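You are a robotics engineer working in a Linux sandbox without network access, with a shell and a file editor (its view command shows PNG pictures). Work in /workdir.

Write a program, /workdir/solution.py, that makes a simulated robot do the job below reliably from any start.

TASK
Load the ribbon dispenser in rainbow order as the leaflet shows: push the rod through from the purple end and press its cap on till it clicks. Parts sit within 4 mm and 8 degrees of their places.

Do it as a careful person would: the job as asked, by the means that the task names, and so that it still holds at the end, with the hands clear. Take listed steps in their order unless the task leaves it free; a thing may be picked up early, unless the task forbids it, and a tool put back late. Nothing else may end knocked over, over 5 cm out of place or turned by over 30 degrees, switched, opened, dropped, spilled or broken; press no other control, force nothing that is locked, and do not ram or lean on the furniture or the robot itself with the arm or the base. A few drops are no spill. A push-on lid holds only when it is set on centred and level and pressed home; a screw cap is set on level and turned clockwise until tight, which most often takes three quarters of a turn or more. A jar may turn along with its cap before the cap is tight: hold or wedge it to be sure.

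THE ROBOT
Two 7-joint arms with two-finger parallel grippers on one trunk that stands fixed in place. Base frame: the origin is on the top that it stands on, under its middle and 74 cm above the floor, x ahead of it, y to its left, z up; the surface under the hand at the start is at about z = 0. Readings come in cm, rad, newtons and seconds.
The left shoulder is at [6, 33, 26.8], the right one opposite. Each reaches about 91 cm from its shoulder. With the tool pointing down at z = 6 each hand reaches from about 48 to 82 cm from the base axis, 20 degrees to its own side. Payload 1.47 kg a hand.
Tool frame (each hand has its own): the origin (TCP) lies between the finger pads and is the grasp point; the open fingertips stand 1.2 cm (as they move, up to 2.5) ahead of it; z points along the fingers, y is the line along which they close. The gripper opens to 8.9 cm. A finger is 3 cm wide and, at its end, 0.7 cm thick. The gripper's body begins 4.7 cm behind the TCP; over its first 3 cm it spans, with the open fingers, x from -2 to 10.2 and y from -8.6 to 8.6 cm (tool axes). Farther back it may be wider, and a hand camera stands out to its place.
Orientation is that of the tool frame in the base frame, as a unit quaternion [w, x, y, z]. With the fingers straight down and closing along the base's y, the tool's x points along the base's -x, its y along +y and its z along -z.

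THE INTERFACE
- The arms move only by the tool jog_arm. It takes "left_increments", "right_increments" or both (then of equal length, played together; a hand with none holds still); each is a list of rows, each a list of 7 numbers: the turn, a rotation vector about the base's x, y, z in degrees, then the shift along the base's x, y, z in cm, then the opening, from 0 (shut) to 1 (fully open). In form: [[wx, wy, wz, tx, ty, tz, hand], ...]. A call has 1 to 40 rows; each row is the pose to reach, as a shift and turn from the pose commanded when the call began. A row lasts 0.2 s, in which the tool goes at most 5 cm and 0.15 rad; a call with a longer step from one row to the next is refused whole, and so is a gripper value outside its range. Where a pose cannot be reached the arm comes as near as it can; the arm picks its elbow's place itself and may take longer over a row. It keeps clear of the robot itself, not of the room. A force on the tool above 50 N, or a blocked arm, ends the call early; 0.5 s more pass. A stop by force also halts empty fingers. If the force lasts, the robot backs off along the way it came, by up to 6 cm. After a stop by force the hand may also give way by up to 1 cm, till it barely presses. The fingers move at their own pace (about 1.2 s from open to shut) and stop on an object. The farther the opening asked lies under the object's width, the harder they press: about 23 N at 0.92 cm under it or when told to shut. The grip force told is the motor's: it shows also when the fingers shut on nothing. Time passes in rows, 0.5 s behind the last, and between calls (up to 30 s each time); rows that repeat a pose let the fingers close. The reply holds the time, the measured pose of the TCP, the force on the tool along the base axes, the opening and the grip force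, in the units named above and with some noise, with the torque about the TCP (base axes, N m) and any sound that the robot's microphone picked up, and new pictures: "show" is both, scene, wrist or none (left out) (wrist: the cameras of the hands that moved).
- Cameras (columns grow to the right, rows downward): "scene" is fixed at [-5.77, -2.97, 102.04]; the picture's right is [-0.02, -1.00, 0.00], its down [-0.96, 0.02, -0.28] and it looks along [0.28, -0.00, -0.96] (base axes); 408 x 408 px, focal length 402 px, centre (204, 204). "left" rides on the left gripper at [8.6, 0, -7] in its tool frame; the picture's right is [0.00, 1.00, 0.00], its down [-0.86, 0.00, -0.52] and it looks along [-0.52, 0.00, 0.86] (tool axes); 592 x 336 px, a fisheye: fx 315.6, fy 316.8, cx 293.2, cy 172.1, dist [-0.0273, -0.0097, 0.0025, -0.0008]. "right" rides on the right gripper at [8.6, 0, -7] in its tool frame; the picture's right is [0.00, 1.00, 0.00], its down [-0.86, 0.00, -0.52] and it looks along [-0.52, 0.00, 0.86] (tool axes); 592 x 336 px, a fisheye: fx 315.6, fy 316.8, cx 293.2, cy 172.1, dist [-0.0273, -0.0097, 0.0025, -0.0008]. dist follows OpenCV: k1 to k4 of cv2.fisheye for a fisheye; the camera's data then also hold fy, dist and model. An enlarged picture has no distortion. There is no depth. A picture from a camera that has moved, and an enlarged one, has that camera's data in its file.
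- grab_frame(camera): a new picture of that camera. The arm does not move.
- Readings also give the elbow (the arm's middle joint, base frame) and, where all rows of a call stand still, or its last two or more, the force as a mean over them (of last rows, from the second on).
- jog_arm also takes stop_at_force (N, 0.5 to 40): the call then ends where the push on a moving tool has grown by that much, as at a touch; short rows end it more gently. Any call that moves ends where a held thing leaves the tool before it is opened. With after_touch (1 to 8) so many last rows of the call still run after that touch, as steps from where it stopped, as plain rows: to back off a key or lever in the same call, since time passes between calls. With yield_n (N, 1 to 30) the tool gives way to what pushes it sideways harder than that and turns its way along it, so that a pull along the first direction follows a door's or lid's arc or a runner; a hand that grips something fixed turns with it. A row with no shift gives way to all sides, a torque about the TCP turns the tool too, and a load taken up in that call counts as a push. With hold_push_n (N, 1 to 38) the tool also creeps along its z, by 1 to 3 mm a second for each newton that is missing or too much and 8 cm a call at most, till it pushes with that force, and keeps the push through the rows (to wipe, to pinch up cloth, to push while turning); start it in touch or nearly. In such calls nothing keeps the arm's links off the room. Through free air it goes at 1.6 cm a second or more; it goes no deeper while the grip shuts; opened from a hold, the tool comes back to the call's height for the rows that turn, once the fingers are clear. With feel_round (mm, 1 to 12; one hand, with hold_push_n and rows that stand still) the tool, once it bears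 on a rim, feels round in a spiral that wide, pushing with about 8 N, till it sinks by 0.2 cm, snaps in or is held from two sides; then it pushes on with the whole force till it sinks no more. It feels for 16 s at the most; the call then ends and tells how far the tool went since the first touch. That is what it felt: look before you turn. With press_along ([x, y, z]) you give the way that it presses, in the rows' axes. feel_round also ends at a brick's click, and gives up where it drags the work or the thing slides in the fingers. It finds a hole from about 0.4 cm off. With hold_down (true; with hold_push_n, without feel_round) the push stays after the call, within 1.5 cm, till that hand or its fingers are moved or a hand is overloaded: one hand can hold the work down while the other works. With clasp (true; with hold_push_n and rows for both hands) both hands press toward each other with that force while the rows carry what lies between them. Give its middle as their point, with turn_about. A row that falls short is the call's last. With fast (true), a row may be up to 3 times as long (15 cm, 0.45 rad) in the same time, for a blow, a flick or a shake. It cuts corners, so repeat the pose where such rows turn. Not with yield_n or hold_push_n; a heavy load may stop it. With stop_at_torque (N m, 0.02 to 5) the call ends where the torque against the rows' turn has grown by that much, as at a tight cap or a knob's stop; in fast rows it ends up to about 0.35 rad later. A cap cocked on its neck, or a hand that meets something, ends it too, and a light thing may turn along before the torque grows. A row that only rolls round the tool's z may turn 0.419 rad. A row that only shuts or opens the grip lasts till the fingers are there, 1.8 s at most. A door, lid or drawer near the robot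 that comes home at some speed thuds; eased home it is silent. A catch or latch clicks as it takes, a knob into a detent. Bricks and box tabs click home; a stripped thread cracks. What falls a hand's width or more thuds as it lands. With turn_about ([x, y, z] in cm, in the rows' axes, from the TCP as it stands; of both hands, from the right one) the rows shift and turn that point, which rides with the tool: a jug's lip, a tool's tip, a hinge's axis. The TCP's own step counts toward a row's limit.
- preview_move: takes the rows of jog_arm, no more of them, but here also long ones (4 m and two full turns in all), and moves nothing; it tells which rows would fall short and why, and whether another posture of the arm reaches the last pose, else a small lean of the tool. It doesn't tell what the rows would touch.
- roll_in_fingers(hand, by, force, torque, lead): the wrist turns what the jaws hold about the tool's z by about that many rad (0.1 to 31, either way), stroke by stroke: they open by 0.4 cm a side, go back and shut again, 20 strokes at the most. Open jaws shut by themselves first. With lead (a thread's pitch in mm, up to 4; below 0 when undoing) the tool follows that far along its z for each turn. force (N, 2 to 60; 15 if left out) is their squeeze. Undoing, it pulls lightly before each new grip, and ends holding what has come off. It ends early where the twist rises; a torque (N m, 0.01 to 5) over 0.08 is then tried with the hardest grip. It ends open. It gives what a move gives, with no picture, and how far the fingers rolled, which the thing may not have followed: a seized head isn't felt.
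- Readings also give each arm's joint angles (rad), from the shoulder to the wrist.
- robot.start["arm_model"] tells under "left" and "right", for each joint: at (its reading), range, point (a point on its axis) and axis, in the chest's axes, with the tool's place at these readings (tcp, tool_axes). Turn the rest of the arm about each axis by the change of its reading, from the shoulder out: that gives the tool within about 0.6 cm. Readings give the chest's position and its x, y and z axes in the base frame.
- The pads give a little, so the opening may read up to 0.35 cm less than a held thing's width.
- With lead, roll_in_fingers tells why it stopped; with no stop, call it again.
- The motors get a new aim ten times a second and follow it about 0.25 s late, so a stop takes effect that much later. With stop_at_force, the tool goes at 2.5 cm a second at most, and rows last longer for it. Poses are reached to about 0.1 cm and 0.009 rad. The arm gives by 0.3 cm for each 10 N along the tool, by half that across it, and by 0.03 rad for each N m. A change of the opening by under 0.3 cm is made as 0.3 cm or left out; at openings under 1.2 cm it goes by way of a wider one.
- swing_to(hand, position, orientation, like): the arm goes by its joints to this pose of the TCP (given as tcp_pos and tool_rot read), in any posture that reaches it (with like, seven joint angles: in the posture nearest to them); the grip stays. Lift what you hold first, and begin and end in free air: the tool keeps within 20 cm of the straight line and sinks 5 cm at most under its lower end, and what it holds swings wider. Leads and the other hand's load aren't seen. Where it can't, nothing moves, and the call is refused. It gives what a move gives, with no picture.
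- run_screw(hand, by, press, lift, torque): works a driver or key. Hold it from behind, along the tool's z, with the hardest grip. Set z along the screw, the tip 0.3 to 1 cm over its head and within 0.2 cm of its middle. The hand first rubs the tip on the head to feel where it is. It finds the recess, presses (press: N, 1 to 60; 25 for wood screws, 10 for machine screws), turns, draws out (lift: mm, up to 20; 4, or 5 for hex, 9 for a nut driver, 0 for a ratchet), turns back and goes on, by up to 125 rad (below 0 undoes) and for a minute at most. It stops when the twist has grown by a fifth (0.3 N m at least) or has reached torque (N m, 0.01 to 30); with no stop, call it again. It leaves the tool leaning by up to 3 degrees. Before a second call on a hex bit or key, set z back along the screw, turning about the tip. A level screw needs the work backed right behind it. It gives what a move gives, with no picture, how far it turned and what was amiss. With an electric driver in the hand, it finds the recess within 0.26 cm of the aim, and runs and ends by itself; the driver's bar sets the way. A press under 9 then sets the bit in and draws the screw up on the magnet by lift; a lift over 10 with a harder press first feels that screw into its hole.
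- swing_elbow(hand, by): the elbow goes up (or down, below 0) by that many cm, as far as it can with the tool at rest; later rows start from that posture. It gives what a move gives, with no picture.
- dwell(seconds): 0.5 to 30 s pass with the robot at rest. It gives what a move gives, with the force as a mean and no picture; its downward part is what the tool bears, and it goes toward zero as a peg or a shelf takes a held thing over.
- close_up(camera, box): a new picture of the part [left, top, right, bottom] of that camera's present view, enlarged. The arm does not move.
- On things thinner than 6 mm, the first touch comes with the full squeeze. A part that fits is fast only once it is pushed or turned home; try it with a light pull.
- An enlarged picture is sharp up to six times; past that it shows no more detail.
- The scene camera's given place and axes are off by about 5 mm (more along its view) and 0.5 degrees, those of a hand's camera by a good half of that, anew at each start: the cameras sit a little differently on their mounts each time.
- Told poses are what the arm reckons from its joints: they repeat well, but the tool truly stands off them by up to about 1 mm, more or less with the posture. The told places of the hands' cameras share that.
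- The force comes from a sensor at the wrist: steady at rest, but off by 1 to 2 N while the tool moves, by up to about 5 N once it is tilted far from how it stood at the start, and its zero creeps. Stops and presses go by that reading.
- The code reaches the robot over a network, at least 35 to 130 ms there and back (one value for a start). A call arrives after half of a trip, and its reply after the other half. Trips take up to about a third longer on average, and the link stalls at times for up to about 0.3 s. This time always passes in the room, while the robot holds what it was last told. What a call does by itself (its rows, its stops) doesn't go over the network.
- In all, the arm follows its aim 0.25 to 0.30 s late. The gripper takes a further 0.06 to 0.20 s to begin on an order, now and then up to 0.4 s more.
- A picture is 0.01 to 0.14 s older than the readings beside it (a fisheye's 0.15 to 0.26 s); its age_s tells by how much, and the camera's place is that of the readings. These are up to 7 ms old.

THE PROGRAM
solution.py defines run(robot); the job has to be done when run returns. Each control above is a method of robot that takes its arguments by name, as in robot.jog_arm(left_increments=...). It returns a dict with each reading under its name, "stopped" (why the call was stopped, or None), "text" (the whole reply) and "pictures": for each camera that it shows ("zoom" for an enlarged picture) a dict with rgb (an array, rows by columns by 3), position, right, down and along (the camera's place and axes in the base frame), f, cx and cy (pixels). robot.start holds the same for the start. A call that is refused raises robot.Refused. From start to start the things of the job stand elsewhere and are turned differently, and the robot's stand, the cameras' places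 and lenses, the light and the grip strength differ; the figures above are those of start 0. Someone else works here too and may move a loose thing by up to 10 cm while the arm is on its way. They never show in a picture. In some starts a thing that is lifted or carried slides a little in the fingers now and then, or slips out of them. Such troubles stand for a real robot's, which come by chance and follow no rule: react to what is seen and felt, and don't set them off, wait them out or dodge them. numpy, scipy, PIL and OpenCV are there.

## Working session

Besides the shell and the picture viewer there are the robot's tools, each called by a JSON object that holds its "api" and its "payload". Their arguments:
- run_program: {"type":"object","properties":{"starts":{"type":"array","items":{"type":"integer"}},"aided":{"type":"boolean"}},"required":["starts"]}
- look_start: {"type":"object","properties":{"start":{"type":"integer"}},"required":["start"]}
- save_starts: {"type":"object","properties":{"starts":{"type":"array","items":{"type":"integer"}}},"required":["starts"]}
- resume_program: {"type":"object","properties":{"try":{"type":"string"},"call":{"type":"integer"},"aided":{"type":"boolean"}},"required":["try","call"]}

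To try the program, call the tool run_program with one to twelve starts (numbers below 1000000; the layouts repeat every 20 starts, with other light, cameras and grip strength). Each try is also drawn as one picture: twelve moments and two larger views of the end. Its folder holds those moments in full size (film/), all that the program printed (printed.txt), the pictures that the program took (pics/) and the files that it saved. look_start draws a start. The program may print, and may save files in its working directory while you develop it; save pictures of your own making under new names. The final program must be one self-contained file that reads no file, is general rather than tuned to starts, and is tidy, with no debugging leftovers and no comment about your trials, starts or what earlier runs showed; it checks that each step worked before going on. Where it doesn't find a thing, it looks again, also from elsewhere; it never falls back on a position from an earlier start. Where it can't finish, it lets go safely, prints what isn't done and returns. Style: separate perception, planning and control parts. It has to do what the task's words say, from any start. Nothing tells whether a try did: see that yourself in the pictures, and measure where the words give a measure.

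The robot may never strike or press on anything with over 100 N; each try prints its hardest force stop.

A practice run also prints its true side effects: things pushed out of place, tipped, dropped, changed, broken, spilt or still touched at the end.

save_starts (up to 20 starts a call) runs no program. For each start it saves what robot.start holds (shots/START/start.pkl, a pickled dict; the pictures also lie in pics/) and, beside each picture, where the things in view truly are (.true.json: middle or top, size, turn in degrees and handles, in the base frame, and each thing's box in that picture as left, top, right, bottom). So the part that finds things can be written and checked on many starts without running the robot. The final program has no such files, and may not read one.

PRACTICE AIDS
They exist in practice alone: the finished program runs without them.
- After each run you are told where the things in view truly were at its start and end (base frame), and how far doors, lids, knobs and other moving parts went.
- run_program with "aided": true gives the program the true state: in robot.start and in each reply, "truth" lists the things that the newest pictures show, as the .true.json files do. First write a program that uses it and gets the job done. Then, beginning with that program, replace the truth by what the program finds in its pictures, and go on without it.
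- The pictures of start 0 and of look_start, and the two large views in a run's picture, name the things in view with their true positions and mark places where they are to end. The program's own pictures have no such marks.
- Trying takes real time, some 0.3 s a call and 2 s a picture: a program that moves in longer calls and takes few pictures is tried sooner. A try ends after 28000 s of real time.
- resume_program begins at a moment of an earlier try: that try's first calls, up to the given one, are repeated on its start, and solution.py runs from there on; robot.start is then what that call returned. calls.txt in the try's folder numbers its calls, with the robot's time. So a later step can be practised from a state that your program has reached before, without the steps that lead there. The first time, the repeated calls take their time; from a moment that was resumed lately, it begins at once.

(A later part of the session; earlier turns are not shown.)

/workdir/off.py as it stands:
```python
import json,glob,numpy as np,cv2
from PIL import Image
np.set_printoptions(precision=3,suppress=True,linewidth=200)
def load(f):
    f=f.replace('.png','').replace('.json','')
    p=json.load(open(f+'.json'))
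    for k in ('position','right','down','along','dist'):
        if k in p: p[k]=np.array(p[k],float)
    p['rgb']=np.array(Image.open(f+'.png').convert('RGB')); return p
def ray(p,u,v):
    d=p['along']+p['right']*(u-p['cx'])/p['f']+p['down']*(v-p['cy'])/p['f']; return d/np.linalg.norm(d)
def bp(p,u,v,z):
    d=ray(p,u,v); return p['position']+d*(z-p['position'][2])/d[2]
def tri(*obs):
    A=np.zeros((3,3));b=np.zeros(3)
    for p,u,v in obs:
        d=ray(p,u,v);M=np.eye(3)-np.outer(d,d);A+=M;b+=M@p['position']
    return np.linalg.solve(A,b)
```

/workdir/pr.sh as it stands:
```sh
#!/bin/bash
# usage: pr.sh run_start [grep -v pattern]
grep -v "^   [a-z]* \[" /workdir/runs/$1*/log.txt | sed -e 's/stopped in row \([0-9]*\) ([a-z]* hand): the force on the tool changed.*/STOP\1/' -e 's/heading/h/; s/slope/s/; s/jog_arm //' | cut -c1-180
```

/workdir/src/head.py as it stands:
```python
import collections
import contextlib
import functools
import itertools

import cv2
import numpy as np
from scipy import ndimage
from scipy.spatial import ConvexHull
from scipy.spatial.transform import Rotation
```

```bash
cd /workdir && cat src/h_task.py
```

```text
# ---------------------------------------------------------------- control: looking and handling

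# Where a hand takes pictures, as x, y to its own side, and whether its camera looks inward (1) or outward (-1).
SURVEY_PLACES = ((33, 29, 1), (30, 14, 1), (33, 0, 1))
SEARCH_PLACES = ((48, 18, 1), (46, 22, -1), (30, 18, -1), (20, 6, 1))


class Handler:
    """Looks at the parts, takes them and lays them down."""

    def __init__(self, robot):
        self.rig, self.world = Rig(robot), World()

    def move(self, arm, *goals, **options):
        """A straight move that must not be stopped."""
        stopped = arm.jog(*goals, **options)
        if stopped or arm.pose.apart(goals[-1])[0] > 0.6:
            raise Trouble("the %s hand did not get to its goal (%s)" % (arm.hand, stopped))

    def travel(self, arm, goal):
        """Up from between the parts, and over them to a pose."""
        if arm.aim.p[2] < HOVER - 0.5:
            self.move(arm, hovering(arm.aim))
        route = plan_route(arm, goal, Space(self.world))
        if route is None:
            raise Trouble("the %s hand has no free way" % arm.hand)
        for pose, joints in route:
            stopped = arm.swing(pose, joints)
            if stopped:
                raise Trouble("the %s hand was stopped on its way (%s)" % (arm.hand, stopped))
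        self.move(arm, goal)

    def park(self, *arms):
        for arm in sorted(arms, key=lambda arm: arm.side * arm.aim.p[1]):
            if arm.aim.apart(arm.kinematics.parked)[0] > 1:
                self.travel(arm, arm.kinematics.parked)

    def pictures(self, places):
        """Each hand in turn passes over its half of the table and takes pictures."""
        self.park(*self.rig.arms)
        views = []
        for arm in self.rig.arms:
            arm.fingers(FULL_GAP)
            for x, y, inward in places:
                self.travel(arm, pointing_down([x, arm.side * y, 25], inward * arm.side * np.pi / 2))
                if not arm.camera.calibrated:
                    arm.camera.calibrate()
                views.append(arm.camera.picture())
            self.park(arm)
        return views

    def survey(self):
        views = self.pictures(SURVEY_PLACES)
        self.world.survey(views)
        if self.world.missing:
            self.world.survey(views + self.pictures(SEARCH_PLACES))
        if self.world.missing:
            raise Trouble("not found: " + ", ".join(self.world.missing))

    def loads(self, but=None):
        return [(arm.load.shape, arm.pose * arm.load.pose) for arm in self.rig.arms if arm.load and arm is not but]

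    def snap(self, arm, shape, pose):
        return arm.camera.close_up(pose(shape.middle + (shape.corners - shape.middle) * (1 + 1.2 / shape.radius)))

    def measure(self, name, shape, guesses, views, freedom, slack, others):
        """Fits a part to close views, from each guess in turn till one is borne out well."""
        best, pose = 0.35, None
        for guess in guesses:
            fitted, support = fit(shape, guess, views, freedom, slack, others)
            if np.nan_to_num(support).min() > best:
                best, pose = np.nan_to_num(support).min(), fitted
            if best > 0.55:
                break
        if pose is None:
            raise Trouble("the %s is not as expected" % name)
        return pose

    def look_at(self, arm, name, slack=0.7, views=None):
        """Measures a loose part anew from close by."""
        shape, pose = self.world.shape(name), self.world.poses[name]
        if name == "cradle":
            pose = Pose.level(pose.p * [1, 1, 0], pose.yaw)
        views, others = views or [self.snap(arm, shape, pose)], self.world.bodies(name) + self.loads()
        pose = self.measure(name, shape, [pose], views, ON_TABLE if name == "cradle" else LOOSE, slack, others)
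        if name == "cap" and cap_is_backwards(views[0], pose):
            pose = self.measure(name, shape, [pose * END_FOR_END], views, LOOSE, 0.3, others)
        self.world.poses[name] = pose
        return pose

    def look_at_load(self, arm, views=None):
        """Measures how the part now sits in the fingers."""
        name, shape, pose, _, _ = arm.load
        if not arm.holding:
            raise Trouble("the %s has slipped out" % name)
        views = views or [self.snap(arm, shape, arm.pose * pose)]
        guesses = [arm.pose * pose.shifted(slide) for slide in (0, 0.6 * Z, -0.6 * Z, 0.6 * X, -0.6 * X)]
        pose = self.measure(name, shape, guesses, views, IN_HAND, 0.7, self.world.bodies() + self.loads(arm))
        arm.load = arm.load._replace(pose=arm.pose.inverse * pose)

    def approach(self, name, transfer):
        """Brings the open hand over a part. Returns whether the part lies the way round that was planned for."""
        arm, self.world.poses[name], grip, _ = transfer
        self.park(arm.other)
        self.travel(arm, hovering(transfer.pose * grip.tool))
        arm.fingers(opening_for(grip.width))
        return self.look_at(arm, name).axis @ transfer.pose.axis > 0

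    def grasp(self, name, arm, grip):
        above = Z * (SHAPES[name].corners[:, 2].max() - grip.tool(Z * fingertip(grip.width))[2] + 1.5)
        planned = self.world.poses[name] * grip.tool
        self.move(arm, planned.shifted(above))
        tool = self.look_at(arm, name, 0.4) * grip.tool
        if tool.apart(planned)[1] > 0.3:
            raise Trouble("the %s lies otherwise than it seemed" % name)
        self.move(arm, tool.shifted(above))
        self.move(arm, tool, stop_at_force=5)
        arm.fingers(grip.width - 1.2)
        if not -0.5 < arm.gap - grip.width < 0.3:
            arm.fingers(opening_for(grip.width))
            raise Trouble("the fingers did not close on the %s" % name)
        origin = self.world.poses.pop(name)
        in_hand = Pose(arm.pose.inverse(origin.p) * [1, 0, 1], grip.tool.R.T)
        arm.load = Load(name, self.world.shape(name), in_hand, grip.width, origin)

    def lift(self, arm):
        self.move(arm, arm.aim.shifted(Z * 2), step=0.7)
        self.move(arm, hovering(arm.aim), step=1.5)
        self.look_at_load(arm)

    def let_go(self, arm):
        name, _, pose, width, _ = arm.load
        self.world.poses[name], arm.load = arm.pose * pose, None
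        arm.fingers(width + 1.1)
        self.move(arm, hovering(arm.aim), step=1.5)

    def lay_down(self, arm, goal):
        name = arm.load.name
        self.travel(arm, hovering(arm.tool_for(goal)))
        with contextlib.suppress(Trouble):  # the way down is felt, so the last measurement will do
            self.look_at_load(arm)
        tool = arm.tool_for(goal)
        if not arm.jog(tool.shifted(Z * 0.8), stop_at_force=5):
            arm.jog(tool.shifted(Z * -0.3), step=0.1, stop_at_force=3)
        if not arm.holding or arm.pose.p[2] > tool.p[2] + 1.0:
            raise Trouble("the %s did not come down as it should" % name)
        self.let_go(arm)
        self.world.poses[name] = goal
        self.look_at(arm, name)


# ---------------------------------------------------------------- the job

LOADING_ORDER = ("red", "blue", "orange", "green", "yellow")  # the ends first, while the fingers have room
HELD_PRESS, FIRM_PRESS = 23.0, 36.0  # N on the cap: through the grip, and through the shut fingers


class Job(Handler):
    """The steps of the leaflet."""

    def __init__(self, robot):
        super().__init__(robot)
        self.work_place = None

    @property
    def clicked(self):
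        return "snap" in self.rig.sounds or "click" in self.rig.sounds

    @property
    def cradle(self):
        return self.world.poses["cradle"]

    def place_cradle(self):
        """Sees to it that the cradle stands where both hands can work at its ends."""
        unmoved = self.work_place is not None and np.all(np.less(self.work_place.apart(self.cradle), (2.5, 0.15)))
        if unmoved or self.world.caught("rod") or workable(self.rig, self.world):
            self.work_place = self.work_place if unmoved else self.cradle
            return
        transfer = plan_transfer(self.rig.arms, [self.cradle], working_grips("cradle"),
                                 work_places(self.rig, self.world), Space(self.world, taking="cradle"))
        if transfer is None:
            raise Trouble("the cradle cannot be brought to a place with room around it")
        self.approach("cradle", transfer)
        self.grasp("cradle", transfer.arm, transfer.grip)
        self.lift(transfer.arm)
        self.lay_down(transfer.arm, transfer.goal)
        self.work_place = self.cradle

    def fetch(self, name, arms, goal):
        """Gets a part into one of these hands, held so that it can go to the goal; if need be, it is first moved."""
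        for _ in range(4):
            pose = self.world.poses[name]
            poses = [pose, pose * END_FOR_END] if name in RAINBOW else [pose]
            space = Space(self.world, ["cradle"] if name in RAINBOW else [], name)
            direct = plan_transfer(arms, poses, working_grips(name, self.world.seated), [(0, goal)], space)
            transfer = direct or plan_transfer(self.rig.arms, poses, any_grips(name),
                                               free_places(self.world, name, arms[0]), Space(self.world, taking=name))
            if transfer is None:
                break
            if self.approach(name, transfer):
                self.grasp(name, transfer.arm, transfer.grip)
                self.lift(transfer.arm)
                if direct:
                    return transfer.arm
                self.lay_down(transfer.arm, transfer.goal)
        raise Trouble("no hand can take the %s" % name)

    def check_grip(self, arm):
        self.look_at_load(arm)
        if not still_fit(arm.load, self.world.seated):
            raise Trouble("the %s has slid in the fingers" % arm.load.name)

    def check_seated(self, arm, name):
        self.look_at(arm, "cradle", 0.4)
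        self.world.poses[name] = self.cradle * home(name)
        if np.any(np.greater(off_home(name, self.look_at(arm, name, 0.4), self.cradle), (0.3, 0.1))):
            raise Trouble("the %s is not in its place" % name)
        self.world.seat(name)

    def load_spool(self, name):
        arm = self.fetch(name, self.rig.arms, self.cradle * home(name))
        tool = arm.tool_for(self.cradle * home(name))
        self.travel(arm, Pose([*self.cradle.p[:2], HOVER + 0.5], tool.R))
        self.look_at(arm, "cradle")
        inward = -0.4 * X * np.sign(home(name).p[0]) * (name in RAINBOW[::4])

        def tool_at(offset):
            return arm.tool_for(self.cradle * home(name).shifted(offset))

        self.move(arm, tool_at(inward + Z * 6.2))
        self.check_grip(arm)
        self.look_at(arm, "cradle", 0.3)
        lowest = max(-0.1, lowest_fingertips(name, self.world.seated) - tool_at(0)(Z * fingertip(arm.load.width))[2])
        self.move(arm, tool_at(inward + Z * 6.2))
        self.move(arm, tool_at(inward + Z * 2.8), stop_at_force=5)
        for miss in (0, 0.15, -0.15):
            self.move(arm, tool_at(X * miss + Z * 2.8))
            arm.jog(tool_at(X * miss + Z * lowest), step=0.2, stop_at_force=4)
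            if arm.pose.p[2] < tool_at(Z * (lowest + 0.45)).p[2]:
                break
        else:
            raise Trouble("the %s spool does not go into its slot" % name)
        self.let_go(arm)
        self.check_seated(arm, name)

    def back(self, arm, grip, standoff):
        """Sets the fingers down behind an end of the cradle."""
        self.travel(arm, hovering(self.cradle * grip.tool.shifted(X * standoff)))
        arm.fingers(FULL_GAP)
        self.look_at(arm, "cradle")
        arm.fingers(grip.width)
        self.move(arm, self.cradle * grip.tool.shifted(X * standoff + Z * 4))
        self.move(arm, self.cradle * grip.tool.shifted(X * standoff), stop_at_force=5)
        arm.jog(self.cradle * grip.tool, step=0.2, stop_at_force=3)

    def line_up_rod(self, arm, helper):
        """Brings the rod's tip before its hole, as the other hand's camera sees the two from both sides."""
        self.fetch("rod", [arm], self.cradle * STARTS["rod"])
        self.travel(arm, hovering(arm.tool_for(self.cradle * STARTS["rod"])))
        self.check_grip(arm)
        self.travel(helper, self.cradle * LOOKOUTS[0])
        self.look_at(helper, "cradle")
        self.move(arm, hovering(arm.tool_for(self.cradle * STARTS["rod"])))
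        self.move(arm, arm.tool_for(self.cradle * STARTS["rod"]), stop_at_force=5)
        cradle_views, rod_views = [], []
        for lookout in LOOKOUTS:
            self.move(helper, self.cradle * lookout)
            cradle_views.append(self.snap(helper, self.world.shape("cradle"), self.cradle))
            rod_views.append(self.snap(helper, arm.load.shape, arm.pose * arm.load.pose))
        self.look_at(helper, "cradle", 0.4, cradle_views)
        self.look_at_load(arm, rod_views)
        self.move(arm, arm.tool_for(self.cradle * STARTS["rod"]))

    def insert_rod(self):
        arm, helper = crew(self.rig, self.cradle).values()
        if self.world.caught("rod"):
            self.approach("rod", Transfer(arm, self.world.poses["rod"], working_grips("rod")[0], None))
            self.grasp("rod", arm, working_grips("rod")[0])
        else:
            self.line_up_rod(arm, helper)
        goal = arm.tool_for(self.cradle * home("rod"))
        self.back(helper, BEHIND_WALL, -0.6)
        arm.jog(goal.shifted(-self.cradle.axis * 0.6), step=0.6, stop_at_force=10)
        if not arm.holding or arm.pose.apart(goal)[0] > 0.7:
            raise Trouble("the rod does not go through")
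        self.move(helper, helper.aim.shifted(-self.cradle.axis * 1.5))
        self.let_go(arm)
        self.move(helper, hovering(helper.aim))
        self.check_seated(arm, "rod")

    def squeeze(self, arm, helper, most):
        """The hands close in on cap and knob step by step till the cap clicks or the force is reached; then they
        ease off, and the one behind the knob stands clear."""
        axis, unloaded = self.cradle.axis, arm.force
        for _ in range(20):
            if (self.clicked or (unloaded - arm.force) @ axis > most
                    or self.rig.shift_both({arm: 0.15 * axis, helper: -0.15 * axis})):
                break
        self.rig.shift_both({hand: hand.pose.p - hand.aim.p for hand in self.rig.arms})
        self.move(helper, helper.aim.shifted(axis))

    def put_cap_on(self, arm, helper):
        self.fetch("cap", [arm], self.cradle * STARTS["cap"])
        self.travel(arm, hovering(arm.tool_for(self.cradle * home("cap"))))
        self.back(helper, BEHIND_KNOB, 1.0)
        self.look_at(arm, "cradle")
        self.move(arm, hovering(arm.tool_for(self.cradle * STARTS["cap"])))
        self.move(arm, arm.tool_for(self.cradle * STARTS["cap"]), stop_at_force=5)
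        self.check_grip(arm)
        self.move(arm, arm.tool_for(self.cradle * STARTS["cap"]))
        goal, self.rig.sounds = arm.tool_for(self.cradle * home("cap")), ""
        arm.jog(goal, step=0.15, stop_at_force=5)
        if not arm.holding or arm.pose.apart(goal)[0] > 0.8:
            self.move(arm, arm.tool_for(self.cradle * STARTS["cap"]))
            raise Trouble("the cap does not go onto the rod")
        try:
            self.squeeze(arm, helper, HELD_PRESS)
        finally:
            self.let_go(arm)

    def push_cap_home(self, arm, helper):
        """Presses with the shut fingers behind the cap, which bears more than a grip does."""
        self.back(helper, BEHIND_KNOB, 1.0)
        self.back(arm, BEHIND_CAP, -2.0)
        self.squeeze(arm, helper, FIRM_PRESS)
        self.move(arm, arm.aim.shifted(-self.cradle.axis))
        self.move(arm, hovering(arm.aim))
        arm.fingers(FULL_GAP)

    def press_cap(self):
        helper, arm = crew(self.rig, self.cradle).values()
        if not self.world.caught("cap"):
            self.put_cap_on(arm, helper)
        if not self.clicked:
            self.push_cap_home(arm, helper)
        self.move(helper, hovering(helper.aim))
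        helper.fingers(FULL_GAP)
        if not self.clicked:
            raise Trouble("the cap does not click")
        self.check_seated(arm, "cap")
        self.world.unseat("rod")
        self.check_seated(helper, "rod")

    def work(self):
        if "cap" in self.world.seated and not self.clicked:
            self.world.unseat("cap")
        if "cap" not in self.world.seated:
            self.rig.sounds = ""
            self.place_cradle()
        for name in LOADING_ORDER:
            if name not in self.world.seated:
                self.load_spool(name)
        if "rod" not in self.world.seated:
            self.insert_rod()
        if "cap" not in self.world.seated:
            self.press_cap()

    def draw_out(self, arm):
        """Takes the held rod back out of the cradle; if it holds fast, it is let go there."""
        short = way_to_go("rod", arm.pose * arm.load.pose, self.cradle)
        if short is not None:
            goal = arm.aim.shifted(self.cradle.axis * (TRAVEL["rod"] - short + 1.5))
            if short < 8 or arm.jog(goal, step=0.6, stop_at_force=10):
                self.let_go(arm)

    def put_back(self, arm):
        """Lays the held part down where it came from, or else on a free place."""
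        name, origin = arm.load.name, arm.load.origin
        arm.load = arm.load._replace(origin=None)
        if origin is None or origin.p[2] > AXLE_HEIGHT + 0.3 or name in TRAVEL and origin.p[2] > 3:
            places = work_places(self.rig, self.world) if name == "cradle" else free_places(self.world, name, arm)
            origin = plan_goal(arm, places, Space(self.world))
        if origin is None:
            raise Trouble("there is no free place for the %s" % name)
        self.lay_down(arm, origin)

    def free_hands(self):
        """Whatever went wrong, leaves both hands empty and parked."""
        for arm in self.rig.arms:
            if arm.load and not arm.holding:
                arm.load = None
            if arm.load and arm.load.name == "rod":
                self.draw_out(arm)
        for arm in sorted(self.rig.arms, key=lambda arm: bool(arm.load)):
            if arm.load:
                self.park(arm.other)
                self.put_back(arm)
        self.park(*self.rig.arms)


def run(robot):
    job = Job(robot)
    for _ in range(3):
        try:
            job.free_hands()
            job.survey()
            job.work()
            job.free_hands()
            print("The dispenser is loaded.")
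            return
        except Trouble as trouble:
            print("Trouble: %s." % trouble)
    with contextlib.suppress(Trouble):
        job.free_hands()
    print("Not done:", ", ".join(name for name in SHAPES if name != "cradle" and name not in job.world.seated))
```

View /workdir/start0/pics/000_scene.png

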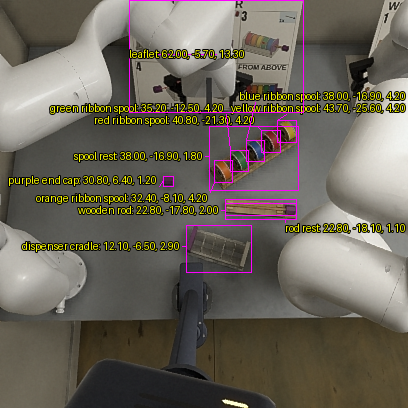

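```bash
cd /workdir && ls runs | tail -20; cat dev.py; cat p1.py; cat pall.sh; cat f1.py; ls v | head -50
```

```text
010_start3
011_start3
012_start3
013_start3
014_start3
015_start3
016_start3
017_start3
018_start3
019_start3
020_start3
021_start0
021_start2
021_start4
021_start7
021_start8
021_start9
022_start8
023_start8
024_start8
import glob,re,sys,json,pickle,time
from off import load
SRC=[f for f in ['src/head.py']+sorted(glob.glob('src/?_*.py'))]
for f in SRC: exec(compile(open(f).read(),f,'exec'))
from PIL import Image
np.set_printoptions(precision=3,suppress=True,linewidth=200)
def truth(k):
    T={}
    for f in glob.glob('shots/%d/pics/*.true.json'%k):
        for t in json.load(open(f))['things']:
            if t['name']=='leaflet' and t['centre'][1]<-30: continue
            T[t['name']]=t
    P={}
    for n,t in T.items():
        c=np.array(t['centre']); y=np.radians(t['yaw'])
        if n=='dispenser cradle': P['cradle']=Pose.level([c[0],c[1],0],y)
        elif 'ribbon spool' in n: P[n.split()[0]]=Pose.level([c[0],c[1],4.22],y+np.pi/2)
        elif n=='wooden rod': P['rod']=Pose.level(c-7.9*np.array([np.cos(y),np.sin(y),0]),y)
        elif n=='purple end cap': P['cap']=Pose.level(c,y+np.pi)
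    return P,T
def overlay(view,bodies,scale=1,edges=()):
    im=np.ascontiguousarray(cv2.resize(np.clip(view.rgb*min(3,170/np.percentile(view.rgb,90)),0,255).astype(np.uint8),None,fx=scale,fy=scale,interpolation=cv2.INTER_CUBIC))
    for i,(shape,pose) in enumerate(bodies):
        e=Edges(view,shape,pose,[b for j,b in enumerate(bodies) if j!=i],1,False)
        for p in view.project(pose(e.points)): cv2.circle(im,tuple(np.round((p+0.5)*scale-0.5).astype(int).tolist()),1 if scale>1 else 0,(0,255,255),-1)
    for e in edges:
        for p,w in zip(e.found,e.weight):
            if w>0.2: cv2.circle(im,tuple(np.round((p+0.5)*scale-0.5).astype(int).tolist()),0,(255,0,0),-1)
    return im
def sheet(ims,cols,out='v/m.png'):
    H=max(i.shape[0] for i in ims); W=max(i.shape[1] for i in ims); rows=-(-len(ims)//cols)
    S=np.zeros((rows*H,cols*W,3),np.uint8)
    for k,i in enumerate(ims): S[k//cols*H:k//cols*H+i.shape[0],k%cols*W:k%cols*W+i.shape[1]]=i
    Image.fromarray(S).save(out)
def rundir(k,runs=('005','006','007')):
    for r in runs:
        g=glob.glob('runs/%s_start%d'%(r,k))
        if g: return g[0]
def survey_files(k):
    d=rundir(k)
    return sorted(glob.glob(d+'/pics/*_left.png'))[1:3+(k>11)]+sorted(glob.glob(d+'/pics/*_right.png'))[1:3+(k>11)]
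DEBUG=False; MERIT=[]
def survey_views(k):
    M=pickle.load(open('cal5.pkl','rb')); V=[]; mounts={}
    for f in survey_files(k):
        h='left' if 'left' in f else 'right'; p=load(f)
        if h not in mounts:
            m=mounts[h]=Mount(.2,.004); m.error=M[k,h]
            rgb=p['rgb'].reshape(-1,3)+1.0
            m.balance=(1/np.median(rgb/rgb.mean(1,keepdims=True),0)).astype(np.float32)
        v=View(p,mounts[h]); v.hands=[(hand_shape(8.9),v.told*HAND_CAMERA.inverse)]; V.append(v)
    return V
def err(name,pose,true):
    d=true.inverse(pose.p); a=np.degrees(wrap(pose.yaw-true.yaw))
    if name not in('cradle','rod','cap'): a=(a+90)%180-90
    return '%s %.2f/%.0f'%(name[:3],np.linalg.norm(d),a)
def fitcase(f):
    """views and data of one saved fit"""
    import os
    D=pickle.load(open(f,'rb')); d=os.path.dirname(f)
    calls=[int(l.split()[0]) for l in open(d+'/calls.txt') if 'close_up' in l]; pics=sorted(glob.glob(d+'/pics/*_zoom.png'),key=lambda s:int(os.path.basename(s).split('_')[0]))
    V=[]; calls=calls[len(calls)-len(pics):]; off=int(os.environ.get('OFF',0))
    for v in D['views']:
        m=Mount(.2,.004); m.error=v['error']; m.balance=v['balance']
        V.append(View(load(pics[v['zoom'] if 'zoom' in v else calls.index(v['call']+off)]),m,[(hand_shape(g),Pose(p,R)) for g,p,R in v['hands']]))
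    n=D['name']; D['V']=V; D['shape']=loaded_cradle(D['seated']) if n=='cradle' else SHAPES[n]
    sh=lambda m: loaded_cradle(D['seated']) if m=='cradle' else SHAPES[m]
    D['others']=[(sh(m),Pose(*p)) for m,p in D['loose'].items() if m!=n]+[(sh(m),Pose(p,R)) for m,p,R in D['loads'] if m!=n]
    key={'cradle':'dispenser cradle','rod':'wooden rod','cap':'purple end cap'}.get(n,n+' ribbon spool')
    D['true']=next((np.array(t['centre']) for t in D['truth'] if t['name']==key),None)
    D['pose']=Pose(*D['pose']); D['fit']=Pose(*D['fit'])
    return D
def run_views(d,nums):
    """survey views of a run; mounts from the finger close-ups"""
    d=glob.glob('runs/'+d+'*')[0]; V=[]; mounts={}
    files=sorted(glob.glob(d+'/pics/*.png'),key=lambda s:int(s.split('/')[-1].split('_')[0]))
    for i,f in enumerate(files):
        h=f.split('_')[-1][:-4]
        if h in('left','right') and h not in mounts and i+1<len(files) and 'zoom' in files[i+1]:
            m=mounts[h]=Mount(.2,.004); rgb=load(f)['rgb'].reshape(-1,3)+1.0
            m.balance=(1/np.median(rgb/rgb.mean(1,keepdims=True),0)).astype(np.float32)
            calibrate(View(load(files[i+1]),m),View(load(f),m).told*HAND_CAMERA.inverse)
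    for n in nums:
        f=glob.glob(d+'/pics/%03d_*.png'%n)[0]; v=View(load(f),mounts[f.split('_')[-1][:-4]])
        v.hands=[(hand_shape(8.9),v.told*HAND_CAMERA.inverse)]; V.append(v)
    return V
class FakeRobot:
    def __init__(s,k): s.start=pickle.load(open('shots/%d/start.pkl'%(k%20),'rb'))
def survey_case(run,i=0):
    d=glob.glob('runs/'+run)[0]; f=sorted(glob.glob(d+'/survey*.pkl'),key=lambda s:int(s.split('survey')[-1][:-4]))[i]; D=pickle.load(open(f,'rb'))
    w=World(); w.poses={n:Pose(*p) for n,p in D['poses'].items()}; w.seated=D['seated']; w.clutter=D['clutter'].astype(float); w.ceiling=D['ceiling'].astype(float)
    V=[]
    for v in D['views']:
        m=Mount(.2,.004); m.error=v['error']; m.balance=v['balance']
        V.append(View(v['pic'],m,[(hand_shape(g),Pose(p,R)) for g,p,R in v['hands']]))
    return Rig(FakeRobot(int(d.split('start')[-1]))),w,V
def height_map(w,pts=(),s=3):
    H=w.clutter; im=np.zeros(H.shape+(3,),np.uint8); im[H>0]=(np.clip(H[H>0]/20,0,1)[:,None]*[150,150,150]+[90,70,60])
    col=dict(cradle=(255,255,255),red=(255,0,0),orange=(255,140,0),yellow=(255,255,0),green=(0,200,0),blue=(60,60,255),rod=(200,150,100),cap=(255,0,255))
    for x,y,r,h in FIXTURES: im[np.linalg.norm(GRID-[x,y,0],axis=-1)<r]=(0,120,120)
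    for n,p in w.poses.items():
        for so in w.shape(n).solids: im[footprint(p(so.corners))]=col[n]
    im=cv2.resize(im,None,fx=s,fy=s,interpolation=cv2.INTER_NEAREST)
    for P in pts:
        for c in cells(np.asarray(P)): cv2.circle(im,(int(c[1]*s+1),int(c[0]*s+1)),1,(0,255,255),-1)
    return np.ascontiguousarray(im[::-1,::-1])
exec(open('dev.py').read())
def load_world(k):
    P,H,C=pickle.load(open('v/world%d.pkl'%k,'rb')); w=World(); w.poses={n:Pose(*p) for n,p in P.items()}; w.clutter=H; w.ceiling=C
    T,_=truth(k); w.poses['cap']=T['cap']
    if k in (1,3,5,6,10,11): w.clutter[(np.abs(GRID[...,1])>37)&(GRID[...,1]<46)&(GRID[...,0]<45)]=0
    return w
def gd(t):
    if t is None: return 'NONE'
    g=t.grip
    return '%s(%.1f,w%.1f,c%.1f)'%(t.arm.hand[0],g.tool.p[0],g.width,g.cost)
if __name__=='__main__':
  for k in [int(a) for a in sys.argv[1:]]:
    t0=time.time(); rig=Rig(FakeRobot(k)); w=load_world(k); out=[]
    if workable(rig,w): out.append('stay')
    else:
        goals=work_places(rig,w)
        t=plan_transfer(rig.arms,[w.poses['cradle']],working_grips('cradle'),goals,Space(w,taking='cradle'))
        out.append('cradle %s n%d %.0fs'%(gd(t),len(goals),time.time()-t0))
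        if t: w.poses['cradle']=t.goal; out.append('%.0f,%.0f,%.0f room %.1f %.1f'%(*t.goal.p[:2],np.degrees(t.goal.yaw),*[sp.room(t.goal(p)) for sp,p in work_needs(w)]))
        else: print(k,out); continue
    c=w.poses['cradle']; ex=c(work_needs(w)[1][1])
    pickle.dump((c.p,c.R,ex),open('v/plan%d.pkl'%k,'wb')); o=''
    for n in ('red','blue','orange','green','yellow'):
        sp=Space(w,['cradle'],n)
        t=plan_transfer(rig.arms,[w.poses[n],w.poses[n]*END_FOR_END],working_grips(n,w.seated),[(0,c*home(n))],sp)
        o+=gd(t)[0]; w.seat(n)
    out.append(o)
    for n,arm in crew(rig,c).items():
        sp=Space(w,taking=n)
        t=plan_transfer([arm],[w.poses[n]],working_grips(n),[(0,c*STARTS[n])],sp)
        if t: out.append(n+' ok')
        else:
            goals=free_places(w,n,arm)
            t=plan_transfer(rig.arms,[w.poses[n]],any_grips(n),goals,sp)
            out.append(n+' reloc %d '%len(goals)+gd(t))
        w.seat(n)
    print(k,round(time.time()-t0),' | '.join(out),flush=True)
(OMP_NUM_THREADS=1 python3 p1.py 0 1 2 3 4 5 6 7 8 9 > v/a.txt 2>&1 &  OMP_NUM_THREADS=1 python3 p1.py 10 11 12 13 14 15 16 17 18 19 > v/b.txt 2>&1; wait); cat v/a.txt v/b.txt | cut -c1-170
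exec(open('dev.py').read())
for k in [int(a) for a in sys.argv[1:] if a[0]!='-']:
    g=sorted(glob.glob('runs/*_start%d/survey*.pkl'%k))
    g=[f for f in g if int(f.split('/')[1][:3])>=21]
    V=survey_case(g[0].split('/')[1])[2] if g else survey_views(k)
    P,T=truth(k); t=time.time(); w=World(); w.survey(V)
    pickle.dump(({n:(p.p,p.R) for n,p in w.poses.items()},w.clutter,w.ceiling),open('v/world%d.pkl'%k,'wb'))
    print(k,len(V),round(time.time()-t,1),' | '.join(err(n,w.poses[n],P[n]) if n in w.poses else n+' MISSING' for n in SHAPES),flush=True)
a.txt
b.txt
c0.png
c1.png
c2.png
d0.png
d1.png
d2.png
d3.png
d4.png
d5.png
d6.png
d7.png
d8.png
f1a.txt
f1b.txt
m.png
m2.png
o1.txt
o2.txt
plan0.pkl
plan1.pkl
plan10.pkl
plan11.pkl
plan12.pkl
plan13.pkl
plan14.pkl
plan15.pkl
plan16.pkl
plan17.pkl
plan18.pkl
plan19.pkl
plan2.pkl
plan3.pkl
plan4.pkl
plan5.pkl
plan7.pkl
plan8.pkl
plan9.pkl
r0.png
r1.png
r2.png
r3.png
r4.png
s0.png
s1.png
s2.png
sc0.png
sc1.png
sc2.png
```

```bash
cd /workdir && ./pr.sh 021_start7 | cut -c1-260 | head -60; echo ======; ./pr.sh 021_start8 | head -40; echo =====; ./pr.sh 021_start9 | tail -50; grep -h "refused" runs/021_start*/printed.txt
```

```text
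#32 cpu7 survey 6
  seated () missing []
#32 cpu30 place_cradle 
#32 cpu57 approach cradle right c0.0 -> [24.00 24.00 0.00] h 45.0 s 0.0
  fit000 #36 cradle [37.98 -17.80 -0.05] h -15.0 s 0.0 moved [-0.02  0.04 -0.05] sup [0.51] err [-0.02 -0.01 -0.05] -0.0
  fit001 #38 cradle [38.00 -17.81 -0.02] h -15.0 s 0.1 moved [ 0.02 -0.   -0.02] sup [0.49] err [-0.   -0.01 -0.02] -0.0
   #40 t88 right p[ 37.97 -17.83   3.59] f[0.1 0.1 0.2] gap 7.60  
  fit002 #44 cradle [37.97 -17.77 8.88] h -15.0 s -0.4 moved [-0.03  0.02 -0.02] sup [0.56] err [ 0.   -0.07 -0.02] -0.0
#44 cpu59 lay_down right 
  fit003 #47 cradle [23.94 24.02 8.87] h 45.0 s 0.2 moved [ 0.01  0.06 -0.  ] sup [0.59] err [-0.04 -0.08 -0.03] 0.0
   #48 t104 right p[24.03 23.91  4.44] f[-0.1  0.1 -3.6] gap 6.01  
   #49 t106 right p[24.03 23.92  3.57] f[ 0.  -0.1 -0.7] gap 6.01 STOP12
#49 cpu60 let_go right
  fit004 #52 cradle [24.00 24.04 -0.06] h 45.0 s 0.0 moved [ 0.02  0.03 -0.06] sup [0.53] err [-0.05 -0.04 -0.06] 0.0
#52 cpu60 load_spool red
#52 cpu60 approach red right c0.0 -> [20.32 20.36 4.13] h 45.0 s 0.0
  fit005 #56 red [39.99 7.85 4.16] h -105.2 s 0.2 moved [0.05 0.07 0.04] sup [0.74] err [ 0.14  0.03 -0.04] -0.2
  fit006 #58 red [40.02 7.87 4.14] h -105.2 s 0.2 moved [-0.02  0.02 -0.02] sup [0.74] err [ 0.12  0.05 -0.06] -0.2
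   #60 t123 right p[39.82  7.11  5.38] f[0.1 0.  0.5] gap 7.08  
  fit007 #64 red [39.97 7.87 11.24] h -105.1 s 0.4 moved [-0.01 -0.05 -0.02] sup [0.79] err [ 0.11  0.1  -0.06] -1.1
  fit008 #67 cradle [23.98 24.04 -0.04] h 45.0 s -0.0 moved [-0.01  0.02 -0.04] sup [0.48] err [-0.06 -0.03 -0.04] 0.0
  fit009 #69 red [20.37 20.66 10.42] h 45.0 s 0.0 moved [-0.12  0.16  0.02] sup [0.75] err [ 0.02 -0.08 -0.08] 40.0
  fit010 #70 cradle [23.99 24.03 -0.05] h 45.0 s 0.1 moved [ 0.01 -0.02 -0.05] sup [0.73] err [-0.06 -0.04 -0.05] 0.0
   #72 t139 right p[21.32 21.19  8.17] f[0.1 0.1 0.2] gap 5.31  
   #74 t144 right p[21.05 20.95  5.37] f[0.6 0.8 1.9] gap 5.31  
#74 cpu63 let_go right
  fit011 #77 cradle [23.96 24.04 -0.04] h 45.0 s 0.2 moved [-0.02  0.02 -0.04] sup [0.75] err [-0.08 -0.02 -0.04] 0.0
  fit012 #78 red [20.34 20.38 4.16] h 45.0 s 0.1 moved [ 0.07 -0.02  0.02] sup [0.81] err [ 0.01 -0.04 -0.04] 0.0
#78 cpu64 load_spool blue
#78 cpu64 approach blue left c0.0 -> [27.63 27.70 4.17] h 45.0 s 0.2
  fit013 #84 blue [41.24 12.98 4.22] h 74.8 s 0.1 moved [0.07 0.1  0.13] sup [0.77] err [-0.03  0.05  0.02] 1.8
  fit014 #86 blue [41.24 12.97 4.20] h 74.8 s 0.1 moved [-0.01 -0.   -0.02] sup [0.77] err [-0.04  0.05  0.  ] 1.8
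   #88 t168 left p[41.07 12.15  5.42] f[-0.2  0.1  0.4] gap 6.99  
  fit015 #92 blue [41.20 12.92 11.29] h 74.8 s 0.1 moved [0.01 0.04 0.01] sup [0.78] err [-0.1   0.07 -0.01] 19.8
  fit016 #95 cradle [23.93 23.99 -0.01] h 44.9 s -0.1 moved [-0.06 -0.01 -0.01] sup [0.82] err [-0.12 -0.03 -0.01] -0.1
  fit017 #97 blue [27.32 27.38 10.33] h 44.8 s -0.1 moved [-0.03 -0.04 -0.04] sup [0.77] err [-0.14 -0.03  0.03] -19.2
  fit018 #98 cradle [23.91 24.01 -0.04] h 45.0 s -0.2 moved [ 0.    0.02 -0.04] sup [0.89] err [-0.12 -0.01 -0.04] 0.0
   #100 t183 left p[26.71 26.81  8.16] f[-0.2  0.1  0. ] gap 5.31  
   #102 t187 left p[27.03 27.12  5.43] f[-0.5  0.4  0.5] gap 5.31 STOP16
#102 cpu68 let_go left
  fit019 #105 cradle [23.90 24.01 -0.04] h 45.0 s -0.3 moved [-0.01  0.02 -0.04] sup [0.87] err [-0.12  0.01 -0.04] -0.0
  fit020 #106 blue [27.60 27.71 4.22] h 44.8 s 0.0 moved [0.01 0.   0.08] sup [0.87] err [-0.13  0.01  0.02] -22.2
#106 cpu69 load_spool orange
#106 cpu69 approach orange right c0.0 -> [22.08 22.19 4.18] h 45.0 s -0.3
  fit021 #112 orange [44.00 22.99 4.12] h 74.8 s 0.1 moved [0.01 0.04 0.06] sup [0.72] err [-0.1  -0.03 -0.08] -0.2
  fit022 #114 orange [43.99 23.01 4.18] h 74.9 s 0.2 moved [0.01 0.01 0.06] sup [0.71] err [-0.09 -0.02 -0.02] -0.1
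   #116 t213 right p[44.11 23.5   5.42] f[ 0.1 -0.1  0.4] gap 7.03  
  fit023 #120 orange [43.93 22.98 11.24] h 74.9 s 0.4 moved [-0.06  0.09 -0.06] sup [0.75] err [-0.11 -0.05 -0.06] 2.9
  fit024 #123 cradle [23.97 23.99 -0.07] h 45.1 s -0.5 moved [ 0.04 -0.06 -0.07] sup [0.59] err [-0.07 -0.06 -0.07] 0.1
  fit025 #125 orange [22.18 22.21 10.39] h 45.0 s -0.5 moved [-0.    0.04  0.05] sup [0.78] err [-0.01  0.02 -0.01] -45.0
  fit026 #126 cradle [23.97 24.04 -0.01] h 45.0 s -0.3 moved [ 0.03  0.03 -0.01] sup [0.7] err [-0.05 -0.02 -0.01] -0.0
   #128 t227 right p[22.64 22.53  8.27] f[ 0.2 -0.1  0.3] gap 5.31  
   #130 t232 right p[22.65 22.54  5.45] f[1.2 0.4 1.8] gap 5.31  
#130 cpu73 let_go right
  fit027 #133 cradle [24.00 24.07 -0.04] h 45.0 s -0.2 moved [ 0.05  0.   -0.04] sup [0.76] err [-0.01 -0.02 -0.04] 0.0
  fit028 #134 orange [22.16 22.22 4.17] h 45.1 s 0.1 moved [-0.02 -0.   -0.  ] sup [0.82] err [ 0.06 -0.03 -0.03] 4.1
#134 cpu74 load_spool green
#134 cpu75 approach green right c0.0 -> [25.85 25.92 4.15] h 45.0 s -0.2
  fit029 #138 green [42.58 18.01 4.14] h 75.1 s 0.2 moved [0.08 0.13 0.09] sup [0.73] err [-0.09 -0.   -0.06] 37.1
  fit030 #140 green [42.57 17.99 4.02] h 75.1 s 0.1 moved [-0.03  0.   -0.11] sup [0.71] err [-0.12  0.   -0.18] 37.1
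======
#32 cpu7 survey 6
  seated () missing []
#32 cpu32 place_cradle 
#32 cpu33 load_spool red
Trouble: no hand can take the red.
#56 cpu41 survey 6
  seated () missing []
#56 cpu70 place_cradle 
#56 cpu70 load_spool red
Trouble: no hand can take the red.
#80 cpu77 survey 6
  seated () missing []
#80 cpu105 place_cradle 
#80 cpu105 load_spool red
Trouble: no hand can take the red.
Not done: red, orange, yellow, green, blue, rod, cap
=====
  fit037 #162 yellow [26.50 10.11 4.14] h 85.9 s 0.2 moved [-0.09  0.02  0.06] sup [0.73] err [ 0.11  0.01 -0.06] -0.1
  fit038 #164 yellow [26.49 10.10 4.14] h 85.9 s 0.2 moved [-0.01  0.    0.  ] sup [0.72] err [ 0.1   0.01 -0.06] -0.1
   #166 t271 left p[26.46 10.09  5.54] f[-0.3  0.   0.5] gap 7.04  
  fit039 #170 yellow [26.44 10.12 11.12] h 85.9 s 0.3 moved [-0.02  0.02 -0.  ] sup [0.8] err [ 0.02  0.06 -0.08] -3.1
  fit040 #173 cradle [30.03 -11.86 -0.06] h 75.2 s -0.2 moved [ 0.01 -0.01 -0.06] sup [0.65] err [ 0.06 -0.03 -0.06] 0.2
  fit041 #175 yellow [30.04 -11.82 10.35] h 75.2 s -0.3 moved [-0.   -0.01  0.02] sup [0.81] err [ 0.09 -0.02 -0.05] -58.8
  fit042 #176 cradle [30.01 -11.88 -0.05] h 75.2 s -0.1 moved [-0.03  0.02 -0.05] sup [0.65] err [ 0.03 -0.01 -0.05] 0.2
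   #178 t285 left p[ 30.03 -11.85   8.36] f[-0.3  0.   0.2] gap 5.31  
   #180 t289 left p[ 30.   -11.9    7.09] f[-0.4  0.   0.2] gap 5.31  
#180 cpu79 let_go left
  fit043 #183 cradle [30.02 -11.85 -0.11] h 75.2 s 0.1 moved [ 0.04 -0.   -0.11] sup [0.65] err [ 0.05 -0.01 -0.11] 0.2
  fit044 #184 yellow [30.01 -11.86 4.14] h 75.2 s 0.3 moved [-0.    0.01  0.05] sup [0.75] err [ 0.05 -0.   -0.06] 36.2
#184 cpu79 insert_rod 
#184 cpu80 approach rod left c0.0 -> [36.65 13.18 4.13] h -104.8 s -0.1
  fit045 #188 rod [15.67 -2.86 1.97] h 84.2 s 0.1 moved [-0.18 -0.11  0.14] sup [0.86] err [ 0.06 -0.07 -0.02] 0.2
  fit046 #190 rod [15.67 -2.85 1.97] h 84.2 s 0.1 moved [ 0.01  0.   -0.  ] sup [0.9] err [ 0.07 -0.07 -0.02] 0.2
   #192 t306 left p[15.63 -3.48  3.78] f[-0.4 -0.1  0.2] gap 4.03  
   #195 t311 left p[15.65 -3.48 12.53] f[-0.2  0.   0.2] gap 1.25 stopped in row 6 (left hand): the held thing left the tool; the commanded pose i 
Trouble: the left hand did not get to its goal (stopped in row 6 (left hand): the held thing left the tool; the commanded pose is now the measured one).
#221 cpu87 survey 6
  seated ('red', 'orange', 'yellow', 'green', 'blue') missing []
#221 cpu127 place_cradle 
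#221 cpu127 insert_rod 
#221 cpu128 approach rod left c0.0 -> [36.55 13.27 4.05] h -104.6 s -0.0
  fit047 #225 rod [15.64 -4.09 1.90] h 84.1 s 0.2 moved [-0.14 -0.1   0.05] sup [0.86] err [ 0.02 -0.05 -0.08] 90.1
  fit048 #227 rod [15.64 -4.08 1.95] h 84.1 s 0.2 moved [ 0.01 -0.    0.05] sup [0.89] err [ 0.03 -0.05 -0.02] 90.1
   #229 t393 left p[15.51 -4.73  3.68] f[-0.4 -0.1  0.3] gap 3.97  
  fit049 #233 rod [15.63 -4.03 10.64] h 84.4 s 0.3 moved [ 0.05 -0.03 -0.03] sup [0.74] err [ 0.09 -0.09 -0.12] 89.4
  fit050 #236 rod [36.55 13.18 10.62] h -104.9 s -0.1 moved [ 0.03  0.02 -0.  ] sup [0.91] err [ 0.03 -0.09 -0.09] 90.1
  fit051 #239 cradle [30.01 -11.91 -0.04] h 75.2 s 0.3 moved [-0.11 -0.03 -0.04] sup [0.83] err [-0.02 -0.02 -0.04] 0.2
   #241 t413 left p[36.75 13.82  6.16] f[-0.4  0.3  0. ] gap 2.40  
  fit052 #247 cradle [29.99 -11.90 -0.02] h 75.2 s 0.2 moved [ 0.    0.02 -0.02] sup [0.78 0.85] err [-0.01  0.   -0.02] 0.2
  fit054 #247 rod [36.67 13.04 4.51] h -105.0 s -0.2 moved [0.05 0.12 0.21] sup [0.85 0.87] err [0.04 0.03 0.08] 90.0
  fit056 #252 cradle [30.06 -11.92 0.05] h 75.2 s 0.3 moved [ 0.   -0.07  0.05] sup [0.86] err [-0.01 -0.06  0.05] 0.2
   #255 t430 right p[ 27.57 -21.21   5.12] f[ 0.2 -0.3 -0.4] gap 2.94  
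   #256 t432 right p[ 27.74 -20.59   5.1 ] f[ 0.3 -0.2 -0.4] gap 2.94  
   #257 t440 left p[32.22 -3.18  5.91] f[1.3 6.2 2.8] gap 2.40  
#258 cpu134 let_go left
  fit057 #262 cradle [29.88 -12.20 -0.13] h 75.2 s 0.2 moved [-0.33  0.1  -0.13] sup [0.8] err [ 0.08  0.05 -0.13] 0.2
  fit058 #263 rod [32.05 -3.99 3.98] h -104.4 s -0.2 moved [ 0.04  0.01 -0.12] sup [0.83] err [-0.03  0.07 -0.15] 90.6
#263 cpu135 press_cap 
#263 cpu138 approach cap right c1.0 -> [44.00 -16.00 1.21] h 90.0 s 0.0
Trouble: swing_to was refused: it found no way there; nothing moved.
#291 cpu144 survey 6
  seated ('red', 'orange', 'yellow', 'green', 'blue', 'rod') missing []
#291 cpu186 place_cradle 
#291 cpu186 press_cap 
#291 cpu189 approach cap right c1.0 -> [44.00 -16.00 1.21] h 90.0 s 0.0
Trouble: swing_to was refused: it found no way there; nothing moved.
Not done: cap
#203 Trouble: swing_to was refused: it found no way there; nothing moved.
#252 Trouble: swing_to was refused: it found no way there; nothing moved.
#301 Trouble: swing_to was refused: it found no way there; nothing moved.
#265 Trouble: swing_to was refused: it found no way there; nothing moved.
#291 Trouble: swing_to was refused: it found no way there; nothing moved.
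```

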